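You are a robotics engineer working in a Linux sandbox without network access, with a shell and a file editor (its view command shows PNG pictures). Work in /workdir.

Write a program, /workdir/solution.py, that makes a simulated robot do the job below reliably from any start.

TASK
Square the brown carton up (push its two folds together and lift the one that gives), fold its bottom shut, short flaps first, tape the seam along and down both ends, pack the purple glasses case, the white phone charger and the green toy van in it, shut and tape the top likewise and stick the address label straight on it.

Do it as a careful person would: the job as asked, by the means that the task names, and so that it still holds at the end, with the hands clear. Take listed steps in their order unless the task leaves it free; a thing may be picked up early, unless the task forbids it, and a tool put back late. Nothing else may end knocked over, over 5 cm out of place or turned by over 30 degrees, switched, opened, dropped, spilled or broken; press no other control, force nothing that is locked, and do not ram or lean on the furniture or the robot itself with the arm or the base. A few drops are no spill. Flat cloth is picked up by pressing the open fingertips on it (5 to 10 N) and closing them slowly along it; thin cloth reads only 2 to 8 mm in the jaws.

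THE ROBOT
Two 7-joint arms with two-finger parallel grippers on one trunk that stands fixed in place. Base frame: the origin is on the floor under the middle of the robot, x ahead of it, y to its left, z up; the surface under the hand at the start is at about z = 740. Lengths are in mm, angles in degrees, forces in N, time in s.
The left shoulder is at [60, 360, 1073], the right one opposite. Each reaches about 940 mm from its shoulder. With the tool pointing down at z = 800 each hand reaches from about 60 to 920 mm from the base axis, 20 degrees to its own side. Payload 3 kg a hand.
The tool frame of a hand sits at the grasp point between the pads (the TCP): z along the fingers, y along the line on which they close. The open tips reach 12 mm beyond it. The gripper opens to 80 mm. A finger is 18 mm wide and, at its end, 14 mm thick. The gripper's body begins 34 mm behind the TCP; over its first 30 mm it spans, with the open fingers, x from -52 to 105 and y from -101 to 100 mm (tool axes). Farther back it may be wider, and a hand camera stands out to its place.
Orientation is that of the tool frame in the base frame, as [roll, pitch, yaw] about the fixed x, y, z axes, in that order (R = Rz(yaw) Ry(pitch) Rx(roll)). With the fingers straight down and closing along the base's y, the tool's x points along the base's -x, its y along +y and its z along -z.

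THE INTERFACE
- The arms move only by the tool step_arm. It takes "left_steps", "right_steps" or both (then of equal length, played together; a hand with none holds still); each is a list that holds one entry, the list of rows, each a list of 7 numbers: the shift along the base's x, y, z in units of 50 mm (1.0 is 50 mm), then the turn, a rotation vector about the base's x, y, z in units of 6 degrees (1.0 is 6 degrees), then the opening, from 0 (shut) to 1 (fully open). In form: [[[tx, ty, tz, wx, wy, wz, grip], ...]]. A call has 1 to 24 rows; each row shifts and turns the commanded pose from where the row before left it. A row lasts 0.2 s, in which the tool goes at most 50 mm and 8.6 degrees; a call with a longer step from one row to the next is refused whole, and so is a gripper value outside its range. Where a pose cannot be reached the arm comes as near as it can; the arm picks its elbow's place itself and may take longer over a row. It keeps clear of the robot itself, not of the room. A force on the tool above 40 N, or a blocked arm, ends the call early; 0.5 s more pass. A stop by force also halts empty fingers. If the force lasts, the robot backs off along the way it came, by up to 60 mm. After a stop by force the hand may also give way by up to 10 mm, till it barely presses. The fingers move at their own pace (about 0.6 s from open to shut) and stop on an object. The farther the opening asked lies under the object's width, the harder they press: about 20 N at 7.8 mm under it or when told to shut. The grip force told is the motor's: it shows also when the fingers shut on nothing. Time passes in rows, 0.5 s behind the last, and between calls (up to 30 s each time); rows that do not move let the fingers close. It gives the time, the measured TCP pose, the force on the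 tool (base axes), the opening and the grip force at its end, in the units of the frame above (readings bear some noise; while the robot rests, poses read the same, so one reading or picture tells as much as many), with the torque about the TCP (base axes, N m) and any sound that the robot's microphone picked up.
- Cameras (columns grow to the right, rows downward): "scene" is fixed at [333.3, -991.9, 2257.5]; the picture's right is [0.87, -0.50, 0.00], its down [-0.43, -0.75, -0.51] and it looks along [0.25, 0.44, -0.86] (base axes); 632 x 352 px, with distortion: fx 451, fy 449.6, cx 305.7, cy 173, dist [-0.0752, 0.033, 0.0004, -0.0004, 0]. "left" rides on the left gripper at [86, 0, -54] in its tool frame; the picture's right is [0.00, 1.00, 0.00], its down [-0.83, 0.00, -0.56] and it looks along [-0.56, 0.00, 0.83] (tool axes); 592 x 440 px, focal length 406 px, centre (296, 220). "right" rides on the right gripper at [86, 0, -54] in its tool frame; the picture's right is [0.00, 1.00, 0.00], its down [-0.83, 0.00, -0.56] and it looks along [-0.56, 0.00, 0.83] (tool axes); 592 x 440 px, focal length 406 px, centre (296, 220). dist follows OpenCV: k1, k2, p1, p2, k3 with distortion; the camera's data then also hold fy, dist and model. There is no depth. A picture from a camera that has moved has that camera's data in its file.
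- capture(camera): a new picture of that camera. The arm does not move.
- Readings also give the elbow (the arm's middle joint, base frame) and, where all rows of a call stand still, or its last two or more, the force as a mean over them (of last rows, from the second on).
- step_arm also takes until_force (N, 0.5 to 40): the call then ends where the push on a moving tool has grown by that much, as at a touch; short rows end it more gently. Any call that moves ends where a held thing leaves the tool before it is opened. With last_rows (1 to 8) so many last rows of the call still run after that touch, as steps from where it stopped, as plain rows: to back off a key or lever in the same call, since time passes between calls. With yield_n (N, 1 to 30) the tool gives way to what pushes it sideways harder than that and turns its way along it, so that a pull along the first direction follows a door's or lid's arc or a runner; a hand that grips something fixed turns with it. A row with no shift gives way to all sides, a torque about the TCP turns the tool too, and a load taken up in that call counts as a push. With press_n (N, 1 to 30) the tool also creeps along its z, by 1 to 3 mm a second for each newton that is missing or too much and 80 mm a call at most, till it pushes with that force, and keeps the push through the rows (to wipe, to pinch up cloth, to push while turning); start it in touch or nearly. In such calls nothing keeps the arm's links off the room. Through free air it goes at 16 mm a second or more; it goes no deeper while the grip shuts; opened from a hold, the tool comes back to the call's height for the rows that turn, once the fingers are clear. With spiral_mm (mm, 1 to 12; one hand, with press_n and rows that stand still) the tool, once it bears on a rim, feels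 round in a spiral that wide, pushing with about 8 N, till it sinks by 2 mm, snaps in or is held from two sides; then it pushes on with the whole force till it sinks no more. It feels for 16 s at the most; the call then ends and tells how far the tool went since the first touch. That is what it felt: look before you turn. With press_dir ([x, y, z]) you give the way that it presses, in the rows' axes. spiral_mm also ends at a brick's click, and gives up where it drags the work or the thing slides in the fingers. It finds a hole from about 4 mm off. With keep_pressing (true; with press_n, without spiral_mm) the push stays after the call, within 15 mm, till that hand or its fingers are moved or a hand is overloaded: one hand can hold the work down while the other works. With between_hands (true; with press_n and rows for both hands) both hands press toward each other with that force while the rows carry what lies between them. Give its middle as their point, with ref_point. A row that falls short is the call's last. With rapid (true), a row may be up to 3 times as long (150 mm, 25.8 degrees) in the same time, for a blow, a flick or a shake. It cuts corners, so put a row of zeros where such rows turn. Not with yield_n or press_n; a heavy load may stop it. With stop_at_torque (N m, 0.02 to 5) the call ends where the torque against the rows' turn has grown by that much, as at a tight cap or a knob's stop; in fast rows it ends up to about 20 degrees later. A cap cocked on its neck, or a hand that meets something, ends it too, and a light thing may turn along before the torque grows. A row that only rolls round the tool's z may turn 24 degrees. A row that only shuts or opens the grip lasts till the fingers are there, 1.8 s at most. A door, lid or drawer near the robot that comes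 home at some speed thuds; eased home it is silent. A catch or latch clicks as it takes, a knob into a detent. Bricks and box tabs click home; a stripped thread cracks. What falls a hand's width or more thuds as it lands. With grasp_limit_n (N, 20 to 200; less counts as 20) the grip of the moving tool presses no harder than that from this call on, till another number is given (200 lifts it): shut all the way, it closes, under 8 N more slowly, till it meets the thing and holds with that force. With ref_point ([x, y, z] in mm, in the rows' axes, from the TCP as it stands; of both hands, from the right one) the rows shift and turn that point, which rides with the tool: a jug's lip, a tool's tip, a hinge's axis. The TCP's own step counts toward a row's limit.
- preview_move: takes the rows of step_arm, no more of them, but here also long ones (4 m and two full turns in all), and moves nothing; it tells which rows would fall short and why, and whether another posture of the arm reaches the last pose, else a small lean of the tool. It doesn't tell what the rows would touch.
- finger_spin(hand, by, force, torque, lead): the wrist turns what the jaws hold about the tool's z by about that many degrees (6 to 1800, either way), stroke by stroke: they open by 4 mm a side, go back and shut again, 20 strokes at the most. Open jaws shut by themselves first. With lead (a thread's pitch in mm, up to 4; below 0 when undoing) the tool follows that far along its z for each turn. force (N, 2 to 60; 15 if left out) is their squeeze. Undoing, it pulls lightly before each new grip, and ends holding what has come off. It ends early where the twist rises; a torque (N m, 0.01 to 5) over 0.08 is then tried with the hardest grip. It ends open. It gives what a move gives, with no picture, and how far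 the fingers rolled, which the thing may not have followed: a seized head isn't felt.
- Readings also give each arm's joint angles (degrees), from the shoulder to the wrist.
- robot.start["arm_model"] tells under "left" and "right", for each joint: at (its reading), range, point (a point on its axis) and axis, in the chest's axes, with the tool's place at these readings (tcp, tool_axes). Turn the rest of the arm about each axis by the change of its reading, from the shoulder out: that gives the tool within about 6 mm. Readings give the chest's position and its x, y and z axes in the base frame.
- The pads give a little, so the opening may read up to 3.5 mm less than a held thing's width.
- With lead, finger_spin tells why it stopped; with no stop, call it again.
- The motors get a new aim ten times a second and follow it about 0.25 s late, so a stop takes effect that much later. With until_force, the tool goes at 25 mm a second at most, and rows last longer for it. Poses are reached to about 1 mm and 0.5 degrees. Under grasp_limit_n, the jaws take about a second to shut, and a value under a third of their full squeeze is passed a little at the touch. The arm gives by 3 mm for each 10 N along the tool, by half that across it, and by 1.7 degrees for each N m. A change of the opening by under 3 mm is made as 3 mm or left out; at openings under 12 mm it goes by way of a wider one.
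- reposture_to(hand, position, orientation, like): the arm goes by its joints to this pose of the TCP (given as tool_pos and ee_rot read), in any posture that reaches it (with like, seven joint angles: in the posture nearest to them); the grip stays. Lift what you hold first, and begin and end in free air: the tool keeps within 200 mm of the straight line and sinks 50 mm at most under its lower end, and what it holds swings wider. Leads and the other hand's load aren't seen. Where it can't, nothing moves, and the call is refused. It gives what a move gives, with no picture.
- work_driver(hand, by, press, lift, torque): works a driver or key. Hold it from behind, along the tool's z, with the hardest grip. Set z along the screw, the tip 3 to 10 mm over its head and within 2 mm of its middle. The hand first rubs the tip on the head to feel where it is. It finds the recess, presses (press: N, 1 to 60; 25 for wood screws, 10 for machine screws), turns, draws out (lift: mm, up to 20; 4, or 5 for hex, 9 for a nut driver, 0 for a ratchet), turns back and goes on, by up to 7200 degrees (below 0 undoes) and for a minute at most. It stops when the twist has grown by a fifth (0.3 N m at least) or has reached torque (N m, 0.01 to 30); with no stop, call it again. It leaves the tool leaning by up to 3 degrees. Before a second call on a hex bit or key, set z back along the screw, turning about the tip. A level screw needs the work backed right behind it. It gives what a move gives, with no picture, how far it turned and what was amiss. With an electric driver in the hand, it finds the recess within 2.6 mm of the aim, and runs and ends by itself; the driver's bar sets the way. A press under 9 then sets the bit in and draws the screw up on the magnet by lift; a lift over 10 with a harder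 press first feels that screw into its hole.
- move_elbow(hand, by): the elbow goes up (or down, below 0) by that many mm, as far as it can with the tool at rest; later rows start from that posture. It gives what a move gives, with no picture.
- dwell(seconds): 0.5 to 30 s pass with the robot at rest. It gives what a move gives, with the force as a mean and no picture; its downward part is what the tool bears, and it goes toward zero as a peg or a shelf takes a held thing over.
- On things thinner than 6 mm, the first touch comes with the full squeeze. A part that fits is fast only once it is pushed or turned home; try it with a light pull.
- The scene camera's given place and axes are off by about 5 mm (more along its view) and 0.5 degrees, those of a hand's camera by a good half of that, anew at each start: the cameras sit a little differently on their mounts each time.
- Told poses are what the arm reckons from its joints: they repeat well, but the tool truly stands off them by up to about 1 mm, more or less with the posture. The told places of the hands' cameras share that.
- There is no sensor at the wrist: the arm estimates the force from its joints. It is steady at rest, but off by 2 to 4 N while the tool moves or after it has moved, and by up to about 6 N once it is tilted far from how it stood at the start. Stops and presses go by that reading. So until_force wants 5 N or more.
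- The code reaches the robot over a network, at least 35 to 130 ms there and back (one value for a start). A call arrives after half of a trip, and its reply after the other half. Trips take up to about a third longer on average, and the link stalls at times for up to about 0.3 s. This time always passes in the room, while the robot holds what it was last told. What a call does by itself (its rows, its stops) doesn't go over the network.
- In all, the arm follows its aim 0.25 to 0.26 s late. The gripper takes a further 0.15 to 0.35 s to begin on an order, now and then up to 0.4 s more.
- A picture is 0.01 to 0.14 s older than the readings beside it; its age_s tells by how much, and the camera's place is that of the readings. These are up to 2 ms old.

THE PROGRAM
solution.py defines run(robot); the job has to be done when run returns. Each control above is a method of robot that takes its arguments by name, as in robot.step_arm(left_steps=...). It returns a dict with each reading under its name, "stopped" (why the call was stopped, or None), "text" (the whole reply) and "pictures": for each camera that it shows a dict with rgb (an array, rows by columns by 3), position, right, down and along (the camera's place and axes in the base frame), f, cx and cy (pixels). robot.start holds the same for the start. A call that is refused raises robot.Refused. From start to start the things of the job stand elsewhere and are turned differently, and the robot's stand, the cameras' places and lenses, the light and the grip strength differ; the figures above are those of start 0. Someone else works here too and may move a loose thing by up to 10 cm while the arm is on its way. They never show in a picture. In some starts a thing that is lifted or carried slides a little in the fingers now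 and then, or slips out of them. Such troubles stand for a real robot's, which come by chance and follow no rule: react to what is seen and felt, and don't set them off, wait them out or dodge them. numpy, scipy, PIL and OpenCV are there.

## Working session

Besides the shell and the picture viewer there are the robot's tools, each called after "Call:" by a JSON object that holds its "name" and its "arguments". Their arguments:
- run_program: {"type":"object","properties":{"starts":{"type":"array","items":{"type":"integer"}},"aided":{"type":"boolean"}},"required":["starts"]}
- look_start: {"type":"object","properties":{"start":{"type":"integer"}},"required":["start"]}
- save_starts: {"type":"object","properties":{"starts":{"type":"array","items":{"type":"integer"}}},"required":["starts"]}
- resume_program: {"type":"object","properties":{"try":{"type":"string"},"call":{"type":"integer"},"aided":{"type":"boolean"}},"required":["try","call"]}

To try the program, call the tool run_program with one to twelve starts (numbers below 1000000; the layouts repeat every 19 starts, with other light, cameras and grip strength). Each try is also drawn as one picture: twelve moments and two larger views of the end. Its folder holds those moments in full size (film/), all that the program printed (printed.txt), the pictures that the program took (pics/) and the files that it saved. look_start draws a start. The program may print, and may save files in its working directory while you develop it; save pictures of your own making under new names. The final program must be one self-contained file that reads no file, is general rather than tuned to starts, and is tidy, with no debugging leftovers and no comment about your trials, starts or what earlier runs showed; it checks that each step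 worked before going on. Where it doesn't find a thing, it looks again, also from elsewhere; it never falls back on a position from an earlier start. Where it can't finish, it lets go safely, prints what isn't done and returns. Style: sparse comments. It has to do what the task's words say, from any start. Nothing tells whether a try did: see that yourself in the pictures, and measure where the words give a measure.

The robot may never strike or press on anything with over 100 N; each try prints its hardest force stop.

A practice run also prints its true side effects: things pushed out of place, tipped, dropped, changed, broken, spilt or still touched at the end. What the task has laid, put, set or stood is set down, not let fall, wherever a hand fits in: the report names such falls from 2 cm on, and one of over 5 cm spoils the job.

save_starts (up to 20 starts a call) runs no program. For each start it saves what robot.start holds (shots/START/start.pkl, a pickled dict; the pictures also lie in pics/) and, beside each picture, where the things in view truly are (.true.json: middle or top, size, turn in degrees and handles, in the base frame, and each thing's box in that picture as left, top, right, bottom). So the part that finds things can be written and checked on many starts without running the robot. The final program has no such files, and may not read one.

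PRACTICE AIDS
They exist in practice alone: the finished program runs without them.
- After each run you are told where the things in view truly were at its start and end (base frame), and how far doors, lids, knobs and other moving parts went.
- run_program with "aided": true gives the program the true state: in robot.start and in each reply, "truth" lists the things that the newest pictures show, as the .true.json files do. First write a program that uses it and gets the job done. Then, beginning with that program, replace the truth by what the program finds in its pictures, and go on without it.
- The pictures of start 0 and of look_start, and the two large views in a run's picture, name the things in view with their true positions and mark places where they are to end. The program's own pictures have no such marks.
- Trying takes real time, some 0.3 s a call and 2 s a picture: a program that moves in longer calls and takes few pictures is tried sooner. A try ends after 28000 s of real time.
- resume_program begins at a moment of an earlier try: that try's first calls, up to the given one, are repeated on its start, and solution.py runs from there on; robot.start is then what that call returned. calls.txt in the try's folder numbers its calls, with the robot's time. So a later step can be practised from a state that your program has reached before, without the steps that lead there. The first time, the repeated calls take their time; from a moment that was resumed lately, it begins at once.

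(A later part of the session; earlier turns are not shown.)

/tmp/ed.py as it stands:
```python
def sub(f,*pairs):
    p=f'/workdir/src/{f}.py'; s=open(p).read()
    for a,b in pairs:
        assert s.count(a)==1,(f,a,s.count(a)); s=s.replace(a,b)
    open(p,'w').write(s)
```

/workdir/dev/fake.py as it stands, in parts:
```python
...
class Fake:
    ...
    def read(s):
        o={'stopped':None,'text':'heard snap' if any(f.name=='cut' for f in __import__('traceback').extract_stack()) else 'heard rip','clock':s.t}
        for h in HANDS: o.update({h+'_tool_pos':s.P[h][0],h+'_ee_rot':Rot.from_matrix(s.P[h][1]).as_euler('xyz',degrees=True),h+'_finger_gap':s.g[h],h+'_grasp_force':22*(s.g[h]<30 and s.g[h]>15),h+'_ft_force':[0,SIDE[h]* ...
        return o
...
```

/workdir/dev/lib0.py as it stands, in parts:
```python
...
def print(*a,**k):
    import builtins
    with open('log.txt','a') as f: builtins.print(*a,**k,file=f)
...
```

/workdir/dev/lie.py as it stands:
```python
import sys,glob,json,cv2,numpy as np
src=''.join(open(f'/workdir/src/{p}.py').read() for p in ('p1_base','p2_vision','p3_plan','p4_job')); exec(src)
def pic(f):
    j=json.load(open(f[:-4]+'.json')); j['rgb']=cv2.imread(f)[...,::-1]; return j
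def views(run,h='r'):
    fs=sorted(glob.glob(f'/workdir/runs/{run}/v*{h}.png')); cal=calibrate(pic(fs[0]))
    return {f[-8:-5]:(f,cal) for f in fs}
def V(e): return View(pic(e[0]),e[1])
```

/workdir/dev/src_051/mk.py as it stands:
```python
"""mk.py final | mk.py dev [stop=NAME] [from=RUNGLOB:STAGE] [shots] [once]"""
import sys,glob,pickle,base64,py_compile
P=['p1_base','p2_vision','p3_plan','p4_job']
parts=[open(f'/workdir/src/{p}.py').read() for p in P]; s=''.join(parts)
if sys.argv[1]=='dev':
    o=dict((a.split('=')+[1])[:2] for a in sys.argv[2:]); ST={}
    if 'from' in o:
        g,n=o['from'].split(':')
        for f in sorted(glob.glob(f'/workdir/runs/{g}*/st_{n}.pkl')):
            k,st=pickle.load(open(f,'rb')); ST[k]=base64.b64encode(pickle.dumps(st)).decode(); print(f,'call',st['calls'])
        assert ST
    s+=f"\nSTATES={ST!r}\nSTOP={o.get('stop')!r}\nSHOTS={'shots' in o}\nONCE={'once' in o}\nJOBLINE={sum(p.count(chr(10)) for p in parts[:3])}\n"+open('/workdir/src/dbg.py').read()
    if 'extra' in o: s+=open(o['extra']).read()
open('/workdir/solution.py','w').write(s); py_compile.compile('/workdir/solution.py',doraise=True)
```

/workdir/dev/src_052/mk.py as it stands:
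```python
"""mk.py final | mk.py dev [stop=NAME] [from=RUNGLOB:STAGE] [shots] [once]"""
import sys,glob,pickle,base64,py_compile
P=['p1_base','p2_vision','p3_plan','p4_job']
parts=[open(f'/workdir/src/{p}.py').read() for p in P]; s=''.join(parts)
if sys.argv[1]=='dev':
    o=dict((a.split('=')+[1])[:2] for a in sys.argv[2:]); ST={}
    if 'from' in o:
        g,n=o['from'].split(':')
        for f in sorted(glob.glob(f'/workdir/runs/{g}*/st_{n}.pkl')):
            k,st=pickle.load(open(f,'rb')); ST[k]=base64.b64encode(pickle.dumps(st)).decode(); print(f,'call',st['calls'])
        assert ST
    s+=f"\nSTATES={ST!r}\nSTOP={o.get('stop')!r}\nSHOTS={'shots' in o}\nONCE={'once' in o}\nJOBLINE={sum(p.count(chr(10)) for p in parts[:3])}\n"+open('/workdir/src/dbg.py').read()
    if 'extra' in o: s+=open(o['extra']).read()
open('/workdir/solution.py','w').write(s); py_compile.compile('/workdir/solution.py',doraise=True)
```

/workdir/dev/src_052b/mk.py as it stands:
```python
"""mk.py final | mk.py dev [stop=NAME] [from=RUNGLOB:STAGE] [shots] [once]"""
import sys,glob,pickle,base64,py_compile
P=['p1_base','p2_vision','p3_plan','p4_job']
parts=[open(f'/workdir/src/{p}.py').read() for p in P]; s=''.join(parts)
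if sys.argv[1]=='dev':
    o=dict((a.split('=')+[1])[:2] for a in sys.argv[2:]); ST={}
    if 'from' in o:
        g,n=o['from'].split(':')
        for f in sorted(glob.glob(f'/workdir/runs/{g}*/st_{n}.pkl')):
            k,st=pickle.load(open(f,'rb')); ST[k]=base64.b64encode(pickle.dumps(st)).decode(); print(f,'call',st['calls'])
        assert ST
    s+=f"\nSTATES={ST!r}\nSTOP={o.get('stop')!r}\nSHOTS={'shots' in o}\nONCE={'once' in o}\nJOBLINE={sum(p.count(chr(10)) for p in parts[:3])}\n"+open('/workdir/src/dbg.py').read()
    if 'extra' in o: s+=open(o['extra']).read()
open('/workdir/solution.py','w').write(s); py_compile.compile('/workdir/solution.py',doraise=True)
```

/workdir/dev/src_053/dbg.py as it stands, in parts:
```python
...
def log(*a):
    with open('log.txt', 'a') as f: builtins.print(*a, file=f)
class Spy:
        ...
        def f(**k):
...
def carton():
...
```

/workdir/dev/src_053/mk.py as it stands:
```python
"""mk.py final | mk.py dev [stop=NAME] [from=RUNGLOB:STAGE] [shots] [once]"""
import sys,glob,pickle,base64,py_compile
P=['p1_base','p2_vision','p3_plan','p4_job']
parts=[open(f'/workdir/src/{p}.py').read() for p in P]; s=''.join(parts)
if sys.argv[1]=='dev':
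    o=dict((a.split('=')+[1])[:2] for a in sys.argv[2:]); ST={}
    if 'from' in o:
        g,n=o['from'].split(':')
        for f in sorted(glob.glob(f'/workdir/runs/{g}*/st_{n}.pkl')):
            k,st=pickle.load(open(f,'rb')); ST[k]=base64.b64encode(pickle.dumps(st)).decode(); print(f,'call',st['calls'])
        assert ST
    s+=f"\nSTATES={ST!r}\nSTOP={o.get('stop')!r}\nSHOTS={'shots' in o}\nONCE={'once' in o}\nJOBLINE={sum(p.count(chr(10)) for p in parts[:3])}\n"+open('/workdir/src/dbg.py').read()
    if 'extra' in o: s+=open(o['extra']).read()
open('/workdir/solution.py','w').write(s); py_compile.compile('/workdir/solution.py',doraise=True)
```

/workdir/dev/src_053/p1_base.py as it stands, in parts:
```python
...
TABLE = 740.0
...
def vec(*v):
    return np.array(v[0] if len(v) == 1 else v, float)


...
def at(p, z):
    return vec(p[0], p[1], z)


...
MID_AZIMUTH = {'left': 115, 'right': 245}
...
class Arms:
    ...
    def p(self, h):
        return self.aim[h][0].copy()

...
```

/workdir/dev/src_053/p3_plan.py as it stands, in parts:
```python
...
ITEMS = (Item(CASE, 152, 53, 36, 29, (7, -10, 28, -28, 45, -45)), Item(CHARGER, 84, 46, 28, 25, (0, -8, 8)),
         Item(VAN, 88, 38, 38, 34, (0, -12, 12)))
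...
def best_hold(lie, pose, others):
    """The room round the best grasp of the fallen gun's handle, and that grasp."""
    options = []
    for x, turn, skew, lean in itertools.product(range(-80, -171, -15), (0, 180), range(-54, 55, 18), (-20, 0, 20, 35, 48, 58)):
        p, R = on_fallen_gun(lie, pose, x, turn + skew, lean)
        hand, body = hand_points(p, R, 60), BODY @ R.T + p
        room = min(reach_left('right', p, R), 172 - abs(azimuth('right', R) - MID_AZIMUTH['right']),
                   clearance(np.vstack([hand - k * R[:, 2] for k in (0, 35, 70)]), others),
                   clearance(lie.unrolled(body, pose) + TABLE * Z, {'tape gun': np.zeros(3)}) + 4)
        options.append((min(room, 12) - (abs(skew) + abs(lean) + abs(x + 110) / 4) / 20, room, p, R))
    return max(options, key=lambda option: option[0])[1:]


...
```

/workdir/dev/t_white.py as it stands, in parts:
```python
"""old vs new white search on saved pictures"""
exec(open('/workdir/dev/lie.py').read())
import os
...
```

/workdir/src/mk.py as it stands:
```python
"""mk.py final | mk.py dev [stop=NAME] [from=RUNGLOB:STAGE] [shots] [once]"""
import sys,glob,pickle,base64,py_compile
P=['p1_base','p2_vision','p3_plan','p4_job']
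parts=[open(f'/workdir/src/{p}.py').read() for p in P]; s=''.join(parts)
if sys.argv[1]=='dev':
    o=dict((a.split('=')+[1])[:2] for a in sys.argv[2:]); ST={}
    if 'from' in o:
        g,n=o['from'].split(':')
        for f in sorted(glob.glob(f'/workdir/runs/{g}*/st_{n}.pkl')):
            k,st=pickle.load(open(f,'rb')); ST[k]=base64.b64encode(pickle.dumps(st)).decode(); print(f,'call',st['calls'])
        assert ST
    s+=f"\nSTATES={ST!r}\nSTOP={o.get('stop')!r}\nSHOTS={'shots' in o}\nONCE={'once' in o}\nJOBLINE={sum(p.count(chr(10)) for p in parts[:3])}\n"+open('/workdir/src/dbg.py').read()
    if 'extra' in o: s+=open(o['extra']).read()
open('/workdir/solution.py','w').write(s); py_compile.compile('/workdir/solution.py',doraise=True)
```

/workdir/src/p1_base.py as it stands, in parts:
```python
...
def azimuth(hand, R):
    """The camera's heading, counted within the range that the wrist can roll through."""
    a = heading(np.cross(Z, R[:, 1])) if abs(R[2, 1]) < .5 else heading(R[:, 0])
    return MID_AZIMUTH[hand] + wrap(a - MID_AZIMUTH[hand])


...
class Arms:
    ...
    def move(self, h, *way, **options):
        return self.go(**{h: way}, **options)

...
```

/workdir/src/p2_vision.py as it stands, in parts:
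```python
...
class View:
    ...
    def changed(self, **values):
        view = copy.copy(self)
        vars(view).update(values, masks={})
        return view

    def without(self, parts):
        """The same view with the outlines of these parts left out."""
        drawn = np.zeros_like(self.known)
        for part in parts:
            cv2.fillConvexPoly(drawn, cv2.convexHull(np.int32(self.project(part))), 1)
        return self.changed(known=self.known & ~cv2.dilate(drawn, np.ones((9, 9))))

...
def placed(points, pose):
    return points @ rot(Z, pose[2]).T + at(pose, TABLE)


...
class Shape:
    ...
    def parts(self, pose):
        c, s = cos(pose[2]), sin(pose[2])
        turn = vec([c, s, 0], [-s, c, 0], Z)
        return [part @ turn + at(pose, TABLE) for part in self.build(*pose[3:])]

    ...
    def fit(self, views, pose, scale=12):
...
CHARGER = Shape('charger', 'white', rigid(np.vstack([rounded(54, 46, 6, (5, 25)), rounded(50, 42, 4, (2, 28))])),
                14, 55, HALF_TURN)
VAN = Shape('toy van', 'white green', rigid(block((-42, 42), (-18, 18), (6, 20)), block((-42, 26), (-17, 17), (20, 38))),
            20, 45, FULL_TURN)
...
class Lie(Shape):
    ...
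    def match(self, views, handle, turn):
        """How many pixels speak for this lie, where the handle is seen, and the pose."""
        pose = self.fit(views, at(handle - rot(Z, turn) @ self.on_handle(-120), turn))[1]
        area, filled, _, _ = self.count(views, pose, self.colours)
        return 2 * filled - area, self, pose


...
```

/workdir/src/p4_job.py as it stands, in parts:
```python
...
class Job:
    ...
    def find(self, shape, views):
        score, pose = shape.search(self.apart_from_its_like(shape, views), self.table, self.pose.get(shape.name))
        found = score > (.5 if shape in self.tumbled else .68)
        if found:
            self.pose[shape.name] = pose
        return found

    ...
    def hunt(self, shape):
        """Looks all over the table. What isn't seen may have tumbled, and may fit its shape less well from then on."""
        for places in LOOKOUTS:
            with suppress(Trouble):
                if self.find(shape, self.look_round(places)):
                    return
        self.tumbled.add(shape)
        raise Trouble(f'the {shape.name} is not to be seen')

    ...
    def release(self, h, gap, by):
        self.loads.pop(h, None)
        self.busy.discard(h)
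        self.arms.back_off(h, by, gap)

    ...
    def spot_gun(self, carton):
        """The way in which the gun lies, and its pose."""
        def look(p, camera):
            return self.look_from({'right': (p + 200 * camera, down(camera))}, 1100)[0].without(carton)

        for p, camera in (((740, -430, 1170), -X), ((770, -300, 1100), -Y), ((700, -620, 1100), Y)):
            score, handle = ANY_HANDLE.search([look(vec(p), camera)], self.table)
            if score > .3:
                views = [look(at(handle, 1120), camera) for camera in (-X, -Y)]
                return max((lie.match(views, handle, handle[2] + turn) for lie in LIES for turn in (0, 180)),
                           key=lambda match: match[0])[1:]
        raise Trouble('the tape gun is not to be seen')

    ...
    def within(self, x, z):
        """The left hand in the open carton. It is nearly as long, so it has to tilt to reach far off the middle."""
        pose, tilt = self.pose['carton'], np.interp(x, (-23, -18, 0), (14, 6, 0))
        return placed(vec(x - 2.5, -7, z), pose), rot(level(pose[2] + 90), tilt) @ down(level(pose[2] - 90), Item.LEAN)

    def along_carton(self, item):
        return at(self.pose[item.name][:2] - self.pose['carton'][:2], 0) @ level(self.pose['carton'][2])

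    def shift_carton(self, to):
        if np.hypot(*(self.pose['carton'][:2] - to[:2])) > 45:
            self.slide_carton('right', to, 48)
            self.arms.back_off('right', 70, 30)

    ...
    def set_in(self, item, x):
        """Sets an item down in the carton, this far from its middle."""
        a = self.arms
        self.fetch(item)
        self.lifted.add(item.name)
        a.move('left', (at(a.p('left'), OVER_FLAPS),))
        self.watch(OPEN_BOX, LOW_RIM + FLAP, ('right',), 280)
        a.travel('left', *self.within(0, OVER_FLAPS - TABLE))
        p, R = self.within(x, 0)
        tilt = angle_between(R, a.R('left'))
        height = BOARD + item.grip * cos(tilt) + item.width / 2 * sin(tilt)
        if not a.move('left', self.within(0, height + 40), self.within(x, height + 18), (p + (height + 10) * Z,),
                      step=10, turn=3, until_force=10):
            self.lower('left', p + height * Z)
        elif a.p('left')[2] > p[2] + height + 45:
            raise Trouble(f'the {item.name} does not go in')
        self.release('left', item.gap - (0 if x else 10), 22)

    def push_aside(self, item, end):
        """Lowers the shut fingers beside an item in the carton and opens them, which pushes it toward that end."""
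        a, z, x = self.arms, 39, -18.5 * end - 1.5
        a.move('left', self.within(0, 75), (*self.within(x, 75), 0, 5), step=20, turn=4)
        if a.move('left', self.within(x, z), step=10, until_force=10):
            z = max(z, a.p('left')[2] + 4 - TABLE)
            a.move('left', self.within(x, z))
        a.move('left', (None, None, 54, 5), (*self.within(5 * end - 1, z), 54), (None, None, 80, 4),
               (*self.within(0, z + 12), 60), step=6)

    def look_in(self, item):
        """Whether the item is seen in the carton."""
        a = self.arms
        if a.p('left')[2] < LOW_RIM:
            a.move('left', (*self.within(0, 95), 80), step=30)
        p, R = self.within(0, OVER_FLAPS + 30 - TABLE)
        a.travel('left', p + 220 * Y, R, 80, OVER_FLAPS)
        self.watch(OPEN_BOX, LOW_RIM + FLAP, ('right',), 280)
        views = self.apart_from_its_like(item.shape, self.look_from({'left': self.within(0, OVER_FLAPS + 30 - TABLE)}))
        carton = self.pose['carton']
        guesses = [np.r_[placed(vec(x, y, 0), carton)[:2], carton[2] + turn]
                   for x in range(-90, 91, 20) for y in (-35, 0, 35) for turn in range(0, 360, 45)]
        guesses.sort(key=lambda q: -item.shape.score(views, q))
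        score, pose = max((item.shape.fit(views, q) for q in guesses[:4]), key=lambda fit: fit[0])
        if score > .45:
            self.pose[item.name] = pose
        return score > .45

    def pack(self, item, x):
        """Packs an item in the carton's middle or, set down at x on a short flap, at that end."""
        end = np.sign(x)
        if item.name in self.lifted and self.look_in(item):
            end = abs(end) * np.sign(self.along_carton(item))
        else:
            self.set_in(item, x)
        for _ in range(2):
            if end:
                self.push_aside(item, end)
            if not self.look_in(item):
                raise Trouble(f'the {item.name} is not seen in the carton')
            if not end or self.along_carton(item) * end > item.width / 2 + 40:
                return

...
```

```bash
cd /workdir; cat > /tmp/e1.py <<'E'
exec(open('/tmp/ed.py').read())
sub('p3_plan',("""172 - abs(azimuth('right', R) - MID_AZIMUTH['right']),
""","""135 - abs(azimuth('right', R) - MID_AZIMUTH['right']),
"""),("{'tape gun': np.zeros(3)}) + 4)\n        options.append((min(room, 12) - (abs(skew) + abs(lean) + abs(x + 110) / 4) / 20, room, p, R))",
"{'tape gun': np.zeros(3)}) + 11)\n        effort = abs(skew) + abs(lean) + abs(x + 110) / 4 + abs(azimuth('right', R) - 200) / 20\n        options.append((min(room, 12) - effort / 20, room, p, R))"))
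sub('p4_job',("views = [look(at(handle, 1120), camera) for camera in (-X, -Y)]","views = [look(vec(max(handle[0], 600), handle[1], 1120), camera) for camera in (-X, -Y)]"),
("found = score > (.5 if shape in self.tumbled else .68)","found = score > (.42 if shape.name in self.tumbled else .68)"),
("""        self.tumbled.add(shape)
        raise""","""        self.tumbled.add(shape.name)
        raise"""),("""                    self.tumbled.add(shape)
""","""                    self.tumbled.add(shape.name)
"""),
('''        """Sets an item down in the carton, this far from its middle."""''','''        """Sets an item down in the carton, this far from its middle; gives how far above the floor it came to rest."""'''),
('''        self.release('left', item.gap - (0 if x else 10), 22)

    def push_aside(self, item, end):
''','''        rest = a.p('left')[2] - p[2] - height
        self.release('left', item.gap - (0 if x else 10), 22)
        return rest if rest > 15 else 0

    def push_aside(self, end, rest):
'''),
('''        a, z, x = self.arms, 39, -18.5 * end - 1.5
        a.move('left', self.within(0, 75), (*self.within(x, 75), 0, 5), step=20, turn=4)
        if a.move('left', self.within(x, z), step=10, until_force=10):
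            z = max(z, a.p('left')[2] + 4 - TABLE)
            a.move('left', self.within(x, z))
''','''        a, z, x = self.arms, 39 + rest, -18.5 * end - 1.5
        a.move('left', self.within(0, z + 36), (*self.within(x, z + 36), 0, 5), step=20, turn=4)
        a.move('left', self.within(x, z), step=10, until_force=10)
'''),
('''        """Whether the item is seen in the carton."""''','''        """Whether the item is seen in the carton, on its floor or on top of another."""'''),
('''        guesses.sort(key=lambda q: -item.shape.score(views, q))
        score, pose = max((item.shape.fit(views, q) for q in guesses[:4]), key=lambda fit: fit[0])
        if score > .45:
            self.pose[item.name] = pose
        return score > .45
''','''        for rise in (0, 38):
            raised = [v.changed(place=v.place - rise * Z) for v in views]
            guesses.sort(key=lambda q: -item.shape.score(raised, q))
            score, pose = max((item.shape.fit(raised, q) for q in guesses[:4]), key=lambda fit: fit[0])
            if score > .45:
                self.pose[item.name] = pose
                return True
        return False
'''),
('''        end = np.sign(x)
        if item.name in self.lifted and self.look_in(item):
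            end = abs(end) * np.sign(self.along_carton(item))
        else:
            self.set_in(item, x)
        for _ in range(2):
            if end:
                self.push_aside(item, end)
''','''        end, rest = np.sign(x), 0
        if item.name in self.lifted and self.look_in(item):
            along = self.along_carton(item)
            end = abs(end) * np.sign(along) * (abs(along) > 18 and not self.middle_taken(item))
        else:
            rest = self.set_in(item, x)
        for _ in range(2):
            if end:
                self.push_aside(end, rest)
'''),
('''    def shift_carton(self, to):''','''    def middle_taken(self, item):
        return any(abs(self.along_carton(other)) < 50 for other in ITEMS[:ITEMS.index(item)])

    def shift_carton(self, to):'''))
E
python3 /tmp/e1.py; cat > /tmp/t.py <<'E'
exec(open('/workdir/dev/lie.py').read())
import re
np.set_printoptions(precision=1,suppress=True)
r='053_start164'; L=views(r,'l'); last=0
for l in open(f'/workdir/runs/{r}/log.txt'):
    m=re.match(r'(\d+) t\d+ look_from',l)
    if m: last=int(m[1])
    if 'look_in False' in l:
        v=V(L['%03d'%(last+1)]).without(CHARGER.parts(vec(718,-208,88))); carton=vec(649,-189,-2)
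        for rise in (0,38):
            raised=[v.changed(place=v.place-rise*Z)]
            g=[np.r_[placed(vec(x, y, 0), carton)[:2], carton[2] + turn] for x in range(-90, 91, 20) for y in (-35, 0, 35) for turn in range(0, 360, 45)]
            g.sort(key=lambda q:-VAN.score(raised,q)); print(rise,max((VAN.fit(raised,q) for q in g[:4]),key=lambda f:f[0]))
        break
E
python3 /tmp/t.py; grep -h "set_in:802\|lower:193" runs/053_start175/log.txt | tail -8 | cut -c1-120; cat dev/t_restore.py | head -60; cat dev/fk.sh
```

```text
0 (np.float64(0.4227488320869186), array([ 655.6, -188.6,  268.7]))
38 (np.float64(0.8902489252955915), array([ 656.6, -192.3,  266.9]))
483 t957 set_in:802 L 643,-144,840 F-3,-1,-1 g34.9/36 q35,50,5,82,25,36,109 |btf-44 ftf-46 @644,-134,742 bf-1 stopped in
493 t973 lower:193 L 666,192,774 F-0,0,1 g34.9/36 q12,49,2,88,10,64,22 |btf-44 @644,-134,742 bf-1 stopped in row 4 (left
513 t1015 set_in:802 L 644,-145,840 F-2,0,-1 g34.9/36 q35,50,5,81,25,36,109 |btf-44 ftf-46 @644,-134,742 bf-1 stopped in
523 t1030 lower:193 L 666,191,776 F-2,0,2 g34.9/36 q12,49,2,87,11,65,23 |btf-44 @644,-134,742 bf-1 stopped in row 3 (lef
543 t1072 set_in:802 L 644,-145,839 F0,-1,2 g34.9/36 q35,51,5,81,25,36,109 |btf-44 ftf-46 @644,-134,742 bf-1 stopped in 
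553 t1088 lower:193 L 664,189,777 F-2,0,2 g34.9/37 q12,48,1,88,12,64,24 |btf-44 @644,-134,742 bf-1 stopped in row 3 (lef
573 t1130 set_in:802 L 643,-143,844 F-0,1,0 g33.5/36 q35,50,5,82,25,36,110 |btf-44 ftf-46 @644,-134,742 bf-1 stopped in 
583 t1146 lower:193 L 662,187,777 F-1,1,2 g33.5/36 q12,48,2,89,13,63,26 |btf-44 @644,-134,742 bf-1 stopped in row 3 (lef
import sys; sys.argv=sys.argv[:1]
exec(open('/workdir/dev/fake.py').read())
def trial(name,lie,pose,edge=541,sy=-135):
    r=Fake(9,True); job=r.job=Job(r); r.stage='tape '+name; job.holds=lambda h,w:True
    job.site=vec(max(648,edge+88),sy,0); job.near_edge=edge; job.pose={'carton':np.r_[job.site[:2],0,47,47],'label':vec(880,60,0)}
    goal=vec(edge+205,sy-440,0); job.arms.travel('left',vec(536,170,1176),DOWN); job.arms.travel('right',vec(600,-600,1100),down(-Y))
    try:
        if pose is None: (job.flip_gun if lie.roll==180 else job.tip_gun)(lie,goal)
        else:
            t0=time.time(); room,p,R=best_hold(lie,vec(pose),job.others(shut=job.pose['carton'])); print(name,'room %.0f'%room,p,'z',np.round(R[:,2]*100),'az %.0f'%azimuth('right',R),'%.1fs'%(time.time()-t0))
            job.drag_gun(lie,vec(pose),goal)
    except Trouble as w: print('  T',w)
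    for k,(v,t) in r.msg.items(): print('  ',*k,'%.0f'%v,t)
for edge,sy in ((541,-135),(585,-135),(541,-205)):
    for l in LIES[1:]: trial('right%d'%l.roll,l,None,edge,sy)
c=lambda l,x,y,a:at(vec(x,y,0)-rot(Z,a)@l.rolled(vec(-34,-9,29)),a)
trial('152',LIES[3],c(LIES[3],717,-325,-31)); trial('163',LIES[1],c(LIES[1],860,-479,0)); trial('158',LIES[2],c(LIES[2],919,-428,102),sy=-205); trial('124',LIES[2],c(LIES[2],989,-284,-95))
trial('behind',LIES[0],c(LIES[0],840,-100,-90)); trial('behind2',LIES[0],c(LIES[0],850,-280,90)); trial('rev',LIES[0],c(LIES[0],700,-480,170))
cd /workdir; (python3 dev/fake.py noik 0 1 2 3 4 5 6 7 8 9 > /tmp/f1 &  python3 dev/fake.py noik 10 11 12 13 14 15 16 17 18 > /tmp/f2; wait); cat /tmp/f1 /tmp/f2 | grep -v -e " hands " -e "left table" -e " reach 2" -e times
```

```bash
cd /workdir; timeout 500 python3 dev/t_restore.py 2>&1 | tail -40
```

```text
152 room 9 [ 663. -292.  784.] z [   0.   -0. -100.] az 293 0.4s
163 room 12 [ 772. -480.  758.] z [  -0.    0. -100.] az 180 0.4s
158 room -1 [ 923. -535.  759.] z [ 55. -50. -67.] az 318 0.5s
   tape 158 take:203 right reach 2 [ 920. -534.  759.]
   tape 158 take:205 right reach 2 [ 920. -534.  759.]
   tape 158 take:209 right reach 2 [ 920. -534.  759.]
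   tape 158 drag_gun:655 right reach 2 [ 864. -726.  761.]
   tape 158 release:226 right ik -9 [ 575. -688.  848.] q[  -3.   38.  -28.  134.   -0.  -33. -157.]
124 room -67 [1011. -240.  766.] z [ 73.  44. -53.] az 391 0.6s
  T the tape gun lies where it cannot be taken
behind room -14 [822.  21. 770.] z [ 60. -44. -67.] az 324 0.5s
  T the tape gun lies where it cannot be taken
behind2 room 22 [ 868. -356.  770.] z [ 20.  28. -94.] az 234 0.4s
   tape behind2 drag_gun:655 right reach 2 [ 821. -633.  772.]
rev room 28 [ 778. -475.  770.] z [  -0.    0. -100.] az 170 0.4s
```

```bash
cd /workdir; timeout 560 python3 dev/fake.py noik 9 18 2>&1 | tail -20
```

```text
layout 9
  parked {'glasses case': array([770., 290., 180.])}
  carton [ 735. -270.  -90.    2.] -> [ 650. -130.  -90.   27.] site [ 648. -130.    0.]
Traceback (most recent call last):
  File "/workdir/dev/fake.py", line 90, in <module>
    if n!='noik': print('layout',n); play(int(n),'noik' not in sys.argv)
                                     ~~~~^^^^^^^^^^^^^^^^^^^^^^^^^^^^^^^
  File "/workdir/dev/fake.py", line 82, in play
    try: step()
         ~~~~^^
  File "p4_job", line 862, in pack_case
  File "p4_job", line 856, in pack
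  File "p4_job", line 837, in look_in
AttributeError: 'V' object has no attribute 'changed'
```

```bash
cd /workdir; grep -n "class V" -A8 dev/fake.py
```

```text
65:    class V:
66-        def redness(s,p): return len(p)==12
67-        def handle_width(s): return .3
68-        def table(s): return vec([edge,-800],[edge,LEFT[n]],[1200,-800],[1200,LEFT[n]])
69-    def view(h): r.pics+=1; return V()
70-    job.view=view; job.holds=lambda h,w:True
71-    def find(shape,views,among=()):
72-        if shape.name not in job.pose: job.pose[shape.name]=tpose(T,shape)
73-        for it,e in zip(ITEMS,()):
```

```bash
cd /workdir; sed -i 's/^        def handle_width(s): return .3/&\n        place=np.zeros(3)\n        def changed(s,**k): return s/' dev/fake.py; timeout 560 bash dev/fk.sh 2>&1 | grep -v "parked\|carton \[" | tail -50; python3 src/mk.py dev
```

```text
layout 0
   make room take:203 left label 5 [763.  77. 769.]
   make room take:205 left label 5 [763.  77. 769.]
   make room take:209 left label 3 [762.  79. 782.]
layout 1
layout 2
   make room take:203 left label 2 [779. 201. 769.]
   make room take:205 left label 2 [779. 201. 769.]
layout 3
layout 4
layout 5
layout 6
   pack the van take:203 left label 3 [777.  71. 774.]
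   pack the van take:205 left label 3 [777.  71. 774.]
   pack the van take:209 left label 5 [777.  71. 788.]
layout 7
layout 8
layout 9
layout 10
layout 11
layout 12
layout 13
layout 14
   open the carton open_carton:310 right tape gun 6 [ 713. -421.  760.]
layout 15
layout 16
   pack the van take:203 left label 3 [722. 131. 774.]
   pack the van take:205 left label 3 [722. 131. 774.]
   pack the van take:209 left label 1 [724. 132. 788.]
layout 17
layout 18
```

Call:
{"name": "run_program", "arguments": {"starts": [115,122,124,152,157,159,162,163,169,170,176,177], "aided": true}}

```text
start 115: the program ran to its end; ended at 814 s after 384 calls; force stops 0; side effects: none; picture: runs/054_start115/film.png
truly, at the start (base frame, mm): brown carton middle [753.0, -230.0, 742.0], turned -80.0 degrees; purple glasses case middle [601.0, -3.0, 758.0], turned -114.0 degrees; brown carton inside top [709.0, -237.0, 828.0], turned -80.0 degrees; white phone charger middle [724.0, 218.0, 754.0], turned 82.0 degrees; green toy van middle [729.0, 80.0, 759.0], turned -132.0 degrees; address label middle [860.0, 93.0, 815.0], turned -101.0 degrees; brown carton left bottom flap middle [658.0, -211.0, 749.0], turned to 0.0 degrees (shut 90.0, open 0.0); brown carton front bottom flap middle [660.0, -246.0, 742.0], turned to 0.0 degrees (shut 90.0, open 0.0); brown carton back bottom flap middle [689.0, -413.0, 752.0], turned to 0.0 degrees (shut 90.0, open 0.0); brown carton left wall middle [747.0, -195.0, 749.0], turned to 2.0 degrees (shut 90.0, open 0.0); brown carton back wall middle [782.0, -397.0, 752.0], turned to 178.0 degrees (shut 90.0, open 0.0); label feeder middle [886.0, 88.0, 777.0], turned -101.0 degrees
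truly, at the end (base frame, mm): brown carton middle [645.0, -216.0, 792.0], turned -180.0 degrees; address label middle [639.0, -176.0, 845.0], turned -90.0 degrees; brown carton back top flap middle [641.0, -85.0, 843.0], turned to 90.1 degrees (shut 90.0, open 0.0); brown carton right top flap middle [564.0, -128.0, 839.0], turned to 89.9 degrees (shut 90.0, open 0.0); brown carton front top flap middle [645.0, -173.0, 843.0], turned to 90.2 degrees (shut 90.0, open 0.0); brown carton left top flap middle [721.0, -130.0, 839.0], turned to 89.9 degrees (shut 90.0, open 0.0); brown carton back wall middle [641.0, -42.0, 792.0], turned to 91.5 degrees (shut 90.0, open 0.0); brown carton right wall middle [521.0, -129.0, 792.0], turned to 88.5 degrees (shut 90.0, open 0.0); brown carton left wall middle [765.0, -129.0, 792.0], turned to 88.5 degrees (shut 90.0, open 0.0); label feeder middle [886.0, 89.0, 777.0], turned -101.0 degrees
truly, parts that move: brown carton left bottom flap turns from 90 (shut) to 0 (open) degrees: 0 at the start, -57.6 to 159.6 on the way, 89.7 at the end; brown carton front bottom flap turns from 90 (shut) to 0 (open) degrees: 0 at the start, -0.1 to 90.3 on the way, 90 at the end; brown carton back bottom flap turns from 90 (shut) to 0 (open) degrees: 0 at the start, -28.1 to 90.4 on the way, 90 at the end; brown carton left wall turns from 90 (shut) to 0 (open) degrees: 2 at the start, 2 to 134 on the way, 88.5 at the end; brown carton back wall turns from 90 (shut) to 0 (open) degrees: 178 at the start, 46 to 178 on the way, 91.5 at the end; brown carton left top flap turns from 90 (shut) to 0 (open) degrees: 0 at the start, -1.5 to 124.4 on the way, 89.9 at the end; brown carton front top flap turns from 90 (shut) to 0 (open) degrees: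 0 at the start, -44.4 to 90.3 on the way, 90.2 at the end; brown carton back top flap turns from 90 (shut) to 0 (open) degrees: 0 at the start, -59.8 to 90.3 on the way, 90.1 at the end
ALL DONE 814

start 122: the program ran to its end; ended at 802 s after 377 calls; force stops 0; side effects: none; picture: runs/054_start122/film.png
truly, at the start (base frame, mm): brown carton middle [749.0, -199.0, 742.0], turned -110.0 degrees; purple glasses case middle [656.0, 12.0, 758.0], turned 13.0 degrees; brown carton inside top [707.0, -184.0, 828.0], turned -110.0 degrees; white phone charger middle [642.0, 143.0, 754.0], turned 14.0 degrees; green toy van middle [785.0, 108.0, 759.0], turned 24.0 degrees; address label middle [894.0, 23.0, 815.0], turned -81.0 degrees; brown carton back bottom flap middle [603.0, -327.0, 752.0], turned to 0.0 degrees (shut 90.0, open 0.0); brown carton back wall middle [692.0, -359.0, 752.0], turned to 178.0 degrees (shut 90.0, open 0.0); brown carton back top flap middle [780.0, -390.0, 752.0], turned to 0.0 degrees (shut 90.0, open 0.0); brown carton front bottom flap middle [661.0, -167.0, 742.0], turned to 0.0 degrees (shut 90.0, open 0.0); brown carton left bottom flap middle [677.0, -135.0, 749.0], turned to 0.0 degrees (shut 90.0, open 0.0); brown carton left wall middle [761.0, -166.0, 749.0], turned to 2.0 degrees (shut 90.0, open 0.0); brown carton front top flap middle [838.0, -231.0, 742.0], turned to 0.0 degrees (shut 90.0, open 0.0); red tape gun middle [746.0, -625.0, 769.0], turned 7.0 degrees; brown carton left top flap middle [846.0, -196.0, 749.0], turned to 0.0 degrees (shut 90.0, open 0.0)
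truly, at the end (base frame, mm): brown carton middle [649.0, -256.0, 792.0], turned -180.0 degrees; address label middle [643.0, -211.0, 845.0], turned -90.0 degrees; brown carton back top flap middle [645.0, -125.0, 843.0], turned to 90.2 degrees (shut 90.0, open 0.0); brown carton right top flap middle [568.0, -168.0, 839.0], turned to 89.9 degrees (shut 90.0, open 0.0); brown carton front top flap middle [649.0, -212.0, 843.0], turned to 90.2 degrees (shut 90.0, open 0.0); brown carton left top flap middle [726.0, -169.0, 839.0], turned to 89.9 degrees (shut 90.0, open 0.0); brown carton back wall middle [645.0, -82.0, 792.0], turned to 91.3 degrees (shut 90.0, open 0.0); brown carton right wall middle [525.0, -169.0, 792.0], turned to 88.7 degrees (shut 90.0, open 0.0); brown carton left wall middle [769.0, -168.0, 792.0], turned to 88.7 degrees (shut 90.0, open 0.0); red tape gun middle [746.0, -628.0, 769.0], turned 6.0 degrees; label feeder middle [920.0, 27.0, 777.0], turned -80.0 degrees
truly, parts that move: brown carton back bottom flap turns from 90 (shut) to 0 (open) degrees: 0 at the start, -16.5 to 90.3 on the way, 90 at the end; brown carton back wall turns from 90 (shut) to 0 (open) degrees: 178 at the start, 45.1 to 178 on the way, 91.3 at the end; brown carton back top flap turns from 90 (shut) to 0 (open) degrees: 0 at the start, -61.2 to 90.3 on the way, 90.2 at the end; brown carton front bottom flap turns from 90 (shut) to 0 (open) degrees: 0 at the start, -0.4 to 90.3 on the way, 90 at the end; brown carton left bottom flap turns from 90 (shut) to 0 (open) degrees: 0 at the start, -57.7 to 160.6 on the way, 89.7 at the end; brown carton left wall turns from 90 (shut) to 0 (open) degrees: 2 at the start, 2 to 134.9 on the way, 88.7 at the end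; brown carton front top flap turns from 90 (shut) to 0 (open) degrees: 0 at the start, -44.8 to 90.3 on the way, 90.2 at the end; brown carton left top flap turns from 90 (shut) to 0 (open) degrees: 0 at the start, -1.9 to 126.1 on the way, 89.9 at the end
FAILED pack_charger stopped in row 4 (left hand): the held thing left the tool; the commanded pose is now the measured one
ALL DONE 802

start 124: the program ran to its end; ended at 1091 s after 502 calls; force stops 1, the hardest at 40 N; side effects: none; picture: runs/054_start124/film.png
truly, at the start (base frame, mm): brown carton middle [740.0, -228.0, 742.0], turned -81.0 degrees; purple glasses case middle [644.0, -8.0, 758.0], turned 17.0 degrees; brown carton inside top [696.0, -234.0, 828.0], turned -81.0 degrees; white phone charger middle [675.0, 161.0, 754.0], turned 162.0 degrees; green toy van middle [782.0, 77.0, 759.0], turned 70.0 degrees; address label middle [888.0, 115.0, 815.0], turned -76.0 degrees; brown carton back bottom flap middle [673.0, -410.0, 752.0], turned to 0.0 degrees (shut 90.0, open 0.0); brown carton front bottom flap middle [647.0, -242.0, 742.0], turned to 0.0 degrees (shut 90.0, open 0.0); brown carton left bottom flap middle [646.0, -206.0, 749.0], turned to 0.0 degrees (shut 90.0, open 0.0); brown carton right bottom flap middle [682.0, -444.0, 745.0], turned to -0.0 degrees (shut 90.0, open 0.0); label feeder middle [913.0, 121.0, 777.0], turned -76.0 degrees; brown carton back wall middle [766.0, -396.0, 752.0], turned to 178.0 degrees (shut 90.0, open 0.0); brown carton left wall middle [735.0, -193.0, 749.0], turned to 2.0 degrees (shut 90.0, open 0.0); brown carton right wall middle [771.0, -431.0, 745.0], turned to 2.0 degrees (shut 90.0, open 0.0); brown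 carton back top flap middle [858.0, -382.0, 752.0], turned to 0.0 degrees (shut 90.0, open 0.0); brown carton front top flap middle [833.0, -214.0, 742.0], turned to 0.0 degrees (shut 90.0, open 0.0)
truly, at the end (base frame, mm): brown carton middle [666.0, -216.0, 792.0], turned -179.0 degrees; address label middle [656.0, -170.0, 845.0], turned -89.0 degrees; brown carton back top flap middle [659.0, -85.0, 843.0], turned to 90.2 degrees (shut 90.0, open 0.0); brown carton right top flap middle [583.0, -130.0, 839.0], turned to 89.9 degrees (shut 90.0, open 0.0); brown carton front top flap middle [665.0, -173.0, 843.0], turned to 90.2 degrees (shut 90.0, open 0.0); brown carton left top flap middle [741.0, -128.0, 839.0], turned to 89.9 degrees (shut 90.0, open 0.0); brown carton back wall middle [658.0, -42.0, 792.0], turned to 91.6 degrees (shut 90.0, open 0.0); brown carton right wall middle [540.0, -132.0, 792.0], turned to 88.4 degrees (shut 90.0, open 0.0); brown carton left wall middle [784.0, -126.0, 792.0], turned to 88.4 degrees (shut 90.0, open 0.0); label feeder middle [913.0, 121.0, 777.0], turned -76.0 degrees
truly, parts that move: brown carton back bottom flap turns from 90 (shut) to 0 (open) degrees: 0 at the start, -12.7 to 90.3 on the way, 90 at the end; brown carton front bottom flap turns from 90 (shut) to 0 (open) degrees: 0 at the start, 0 to 90.3 on the way, 90 at the end; brown carton left bottom flap turns from 90 (shut) to 0 (open) degrees: 0 at the start, -58 to 161.1 on the way, 89.7 at the end; brown carton right bottom flap turns from 90 (shut) to 0 (open) degrees: -0 at the start, -31.1 to 164.4 on the way, 89.7 at the end; brown carton back wall turns from 90 (shut) to 0 (open) degrees: 178 at the start, 45.5 to 178 on the way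, 91.6 at the end; brown carton left wall turns from 90 (shut) to 0 (open) degrees: 2 at the start, 2 to 134.5 on the way, 88.4 at the end; brown carton right wall turns from 90 (shut) to 0 (open) degrees: 2 at the start, 2 to 134.5 on the way, 88.4 at the end; brown carton back top flap turns from 90 (shut) to 0 (open) degrees: 0 at the start, -60.3 to 90.3 on the way, 90.2 at the end
FAILED tape_top stopped in row 12 (right hand): the held thing left the tool; the commanded pose is now the measured one
FAILED tape_top stopped in row 10 (left hand): the force on the tool passed its limit at 40 N (the readings are from after the stop); the commanded pose is now the measured one
FAILED tape_top stopped in row 12 (right hand): the held thing left the tool; the commanded pose is now the measured one
ALL DONE 1091

start 152: the program ran to its end; ended at 1013 s after 486 calls; force stops 0; side effects: none; picture: runs/054_start152/film.png
truly, at the start (base frame, mm): purple glasses case middle [782.0, 37.0, 758.0], turned 115.0 degrees; brown carton inside top [690.0, -219.0, 828.0], turned -98.0 degrees; white phone charger middle [649.0, 32.0, 754.0], turned 61.0 degrees; green toy van middle [744.0, 227.0, 759.0], turned 109.0 degrees; address label middle [915.0, 84.0, 815.0], turned -87.0 degrees; label feeder middle [941.0, 85.0, 777.0], turned -87.0 degrees; brown carton front bottom flap middle [641.0, -212.0, 742.0], turned to 0.0 degrees (shut 90.0, open 0.0); brown carton left bottom flap middle [650.0, -178.0, 749.0], turned to 0.0 degrees (shut 90.0, open 0.0); brown carton back bottom flap middle [617.0, -380.0, 752.0], turned to 0.0 degrees (shut 90.0, open 0.0); brown carton right bottom flap middle [615.0, -415.0, 745.0], turned to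 -0.0 degrees (shut 90.0, open 0.0); brown carton left wall middle [739.0, -191.0, 749.0], turned to 2.0 degrees (shut 90.0, open 0.0)
truly, at the end (base frame, mm): brown carton middle [654.0, -216.0, 792.0], turned -180.0 degrees; address label middle [640.0, -171.0, 845.0], turned -89.0 degrees; brown carton back top flap middle [649.0, -86.0, 843.0], turned to 90.2 degrees (shut 90.0, open 0.0); brown carton right top flap middle [572.0, -129.0, 839.0], turned to 89.9 degrees (shut 90.0, open 0.0); brown carton front top flap middle [653.0, -173.0, 843.0], turned to 90.1 degrees (shut 90.0, open 0.0); brown carton left top flap middle [730.0, -130.0, 839.0], turned to 89.9 degrees (shut 90.0, open 0.0); brown carton back wall middle [649.0, -43.0, 792.0], turned to 91.4 degrees (shut 90.0, open 0.0); brown carton right wall middle [529.0, -130.0, 792.0], turned to 88.6 degrees (shut 90.0, open 0.0); brown carton left wall middle [773.0, -128.0, 792.0], turned to 88.6 degrees (shut 90.0, open 0.0)
truly, parts that move: brown carton front bottom flap turns from 90 (shut) to 0 (open) degrees: 0 at the start, -0.4 to 90.3 on the way, 90 at the end; brown carton left bottom flap turns from 90 (shut) to 0 (open) degrees: 0 at the start, -58.3 to 160.3 on the way, 89.7 at the end; brown carton back bottom flap turns from 90 (shut) to 0 (open) degrees: 0 at the start, -17.7 to 90.3 on the way, 90 at the end; brown carton right bottom flap turns from 90 (shut) to 0 (open) degrees: -0 at the start, -31.1 to 163.1 on the way, 89.7 at the end; brown carton left wall turns from 90 (shut) to 0 (open) degrees: 2 at the start, 2 to 134.3 on the way, 88.6 at the end; brown carton left top flap turns from 90 (shut) to 0 (open) degrees: 0 at the start, -1.7 to 124.7 on the way,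 89.9 at the end; brown carton front top flap turns from 90 (shut) to 0 (open) degrees: 0 at the start, -44.3 to 90.3 on the way, 90.1 at the end; brown carton back wall turns from 90 (shut) to 0 (open) degrees: 178 at the start, 45.7 to 178 on the way, 91.4 at the end
FAILED clear_table stopped in row 4 (left hand): the held thing left the tool; the commanded pose is now the measured one
FAILED tape_top stopped in row 18 (right hand): the held thing left the tool; the commanded pose is now the measured one
FAILED tape_top stopped in row 12 (right hand): the held thing left the tool; the commanded pose is now the measured one
ALL DONE 1012

start 157: the program ran to its end; ended at 740 s after 347 calls; force stops 0; side effects: none; picture: runs/054_start157/film.png
truly, at the start (base frame, mm): brown carton middle [735.0, -185.0, 742.0], turned -90.0 degrees; purple glasses case middle [750.0, 209.0, 758.0], turned 165.0 degrees; brown carton inside top [690.0, -185.0, 828.0], turned -90.0 degrees; white phone charger middle [586.0, 60.0, 754.0], turned -84.0 degrees; green toy van middle [751.0, -32.0, 759.0], turned 0.0 degrees; address label middle [875.0, 55.0, 815.0], turned -90.0 degrees; brown carton back bottom flap middle [641.0, -355.0, 752.0], turned to 0.0 degrees (shut 90.0, open 0.0); brown carton right bottom flap middle [645.0, -390.0, 745.0], turned to -0.0 degrees (shut 90.0, open 0.0); brown carton back wall middle [735.0, -355.0, 752.0], turned to 178.0 degrees (shut 90.0, open 0.0); brown carton front bottom flap middle [641.0, -185.0, 742.0], turned to 0.0 degrees (shut 90.0, open 0.0); brown carton left bottom flap middle [645.0, -150.0, 749.0], turned to 0.0 degrees (shut 90.0, open 0.0); brown carton right wall middle [735.0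, -391.0, 745.0], turned to 2.0 degrees (shut 90.0, open 0.0); brown carton left wall middle [735.0, -150.0, 749.0], turned to 2.0 degrees (shut 90.0, open 0.0); brown carton back top flap middle [829.0, -355.0, 752.0], turned to 0.0 degrees (shut 90.0, open 0.0); brown carton right top flap middle [825.0, -390.0, 745.0], turned to -0.0 degrees (shut 90.0, open 0.0); label feeder middle [901.0, 55.0, 777.0], turned -90.0 degrees
truly, at the end (base frame, mm): brown carton middle [649.0, -215.0, 792.0], turned -180.0 degrees; address label middle [635.0, -168.0, 845.0], turned -90.0 degrees; brown carton back top flap middle [643.0, -85.0, 843.0], turned to 90.2 degrees (shut 90.0, open 0.0); brown carton right top flap middle [567.0, -128.0, 839.0], turned to 89.9 degrees (shut 90.0, open 0.0); brown carton front top flap middle [649.0, -172.0, 843.0], turned to 90.2 degrees (shut 90.0, open 0.0); brown carton left top flap middle [725.0, -129.0, 839.0], turned to 89.9 degrees (shut 90.0, open 0.0); brown carton back wall middle [643.0, -42.0, 792.0], turned to 91.8 degrees (shut 90.0, open 0.0); brown carton right wall middle [524.0, -129.0, 792.0], turned to 88.2 degrees (shut 90.0, open 0.0); brown carton left wall middle [768.0, -128.0, 792.0], turned to 88.2 degrees (shut 90.0, open 0.0); label feeder middle [901.0, 55.0, 777.0], turned -90.0 degrees; red tape gun middle [747.0, -596.0, 769.0], turned 10.0 degrees
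truly, parts that move: brown carton back bottom flap turns from 90 (shut) to 0 (open) degrees: 0 at the start, -27.7 to 90.3 on the way, 90 at the end; brown carton right bottom flap turns from 90 (shut) to 0 (open) degrees: -0 at the start, -31.3 to 164.7 on the way, 89.7 at the end; brown carton back wall turns from 90 (shut) to 0 (open) degrees: 178 at the start, 45.9 to 178 on the way, 91.8 at the end; brown carton front bottom flap turns from 90 (shut) to 0 (open) degrees: 0 at the start, 0 to 90.3 on the way, 90 at the end; brown carton left bottom flap turns from 90 (shut) to 0 (open) degrees: 0 at the start, -57.7 to 158.9 on the way, 89.7 at the end; brown carton right wall turns from 90 (shut) to 0 (open) degrees: 2 at the start, 2 to 134.1 on the way, 88.2 at the end; brown carton left wall turns from 90 (shut) to 0 (open) degrees: 2 at the start, 2 to 134.1 on the way, 88.2 at the end; brown carton back top flap turns from 90 (shut) to 0 (open) degrees: 0 at the start, -60.6 to 90.3 on the way, 90.2 at the end
ALL DONE 739

start 159: the program ran to its end; ended at 845 s after 399 calls; force stops 1, the hardest at 40 N; side effects: none; picture: runs/054_start159/film.png
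truly, at the start (base frame, mm): purple glasses case middle [629.0, 53.0, 758.0], turned 166.0 degrees; brown carton inside top [682.0, -204.0, 828.0], turned -107.0 degrees; white phone charger middle [634.0, 162.0, 754.0], turned -127.0 degrees; green toy van middle [776.0, 132.0, 759.0], turned 6.0 degrees; address label middle [907.0, 39.0, 815.0], turned -121.0 degrees; brown carton back bottom flap middle [586.0, -352.0, 752.0], turned to 0.0 degrees (shut 90.0, open 0.0); brown carton right bottom flap middle [580.0, -387.0, 745.0], turned to -0.0 degrees (shut 90.0, open 0.0); brown carton back wall middle [676.0, -379.0, 752.0], turned to 178.0 degrees (shut 90.0, open 0.0); brown carton right wall middle [666.0, -413.0, 745.0], turned to 2.0 degrees (shut 90.0, open 0.0); brown carton front bottom flap middle [635.0, -189.0, 742.0], turned to 0.0 degrees (shut 90.0, open 0.0); brown carton left bottom flap middle [649.0, -157.0, 749.0], turned to 0.0 degrees (shut 90.0, open 0.0); brown carton back top flap middle [766.0, -406.0, 752.0], turned to 0.0 degrees (shut 90.0, open 0.0); brown carton right top flap middle [752.0, -439.0, 745.0], turned to -0.0 degrees (shut 90.0, open 0.0); brown carton left wall middle [735.0, -183.0, 749.0], turned to 2.0 degrees (shut 90.0, open 0.0); brown carton front top flap middle [815.0, -244.0, 742.0], turned to 0.0 degrees (shut 90.0, open 0.0); brown carton left top flap middle [821.0, -209.0, 749.0], turned to 0.0 degrees (shut 90.0, open 0.0)
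truly, at the end (base frame, mm): brown carton middle [642.0, -215.0, 792.0], turned 179.0 degrees; address label middle [634.0, -174.0, 845.0], turned -91.0 degrees; brown carton back top flap middle [640.0, -84.0, 843.0], turned to 90.2 degrees (shut 90.0, open 0.0); brown carton right top flap middle [563.0, -126.0, 839.0], turned to 89.9 degrees (shut 90.0, open 0.0); brown carton front top flap middle [643.0, -172.0, 843.0], turned to 90.2 degrees (shut 90.0, open 0.0); brown carton left top flap middle [720.0, -130.0, 839.0], turned to 89.9 degrees (shut 90.0, open 0.0); brown carton back wall middle [641.0, -41.0, 792.0], turned to 91.5 degrees (shut 90.0, open 0.0); brown carton right wall middle [519.0, -126.0, 792.0], turned to 88.5 degrees (shut 90.0, open 0.0); brown carton left wall middle [763.0, -130.0, 792.0], turned to 88.5 degrees (shut 90.0, open 0.0)
truly, parts that move: brown carton back bottom flap turns from 90 (shut) to 0 (open) degrees: 0 at the start, -26.9 to 90.3 on the way, 90 at the end; brown carton right bottom flap turns from 90 (shut) to 0 (open) degrees: -0 at the start, -31.2 to 164.4 on the way, 89.7 at the end; brown carton back wall turns from 90 (shut) to 0 (open) degrees: 178 at the start, 45.6 to 178 on the way, 91.5 at the end; brown carton right wall turns from 90 (shut) to 0 (open) degrees: 2 at the start, 2 to 134.4 on the way, 88.5 at the end; brown carton front bottom flap turns from 90 (shut) to 0 (open) degrees: 0 at the start, -0.1 to 90.3 on the way, 90 at the end; brown carton left bottom flap turns from 90 (shut) to 0 (open) degrees: 0 at the start, -58.2 to 161.5 on the way, 89.7 at the end; brown carton back top flap turns from 90 (shut) to 0 (open) degrees: 0 at the start, -60.6 to 90.3 on the way, 90.2 at the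 end; brown carton right top flap turns from 90 (shut) to 0 (open) degrees: -0 at the start, -0 to 122.2 on the way, 89.9 at the end
FAILED pack_van stopped in row 2 (left hand): the force on the tool passed its limit at 40 N (the readings are from after the stop); the commanded pose is now the measured one
ALL DONE 844

start 162: the program ran to its end; ended at 811 s after 378 calls; force stops 0; side effects: none; picture: runs/054_start162/film.png
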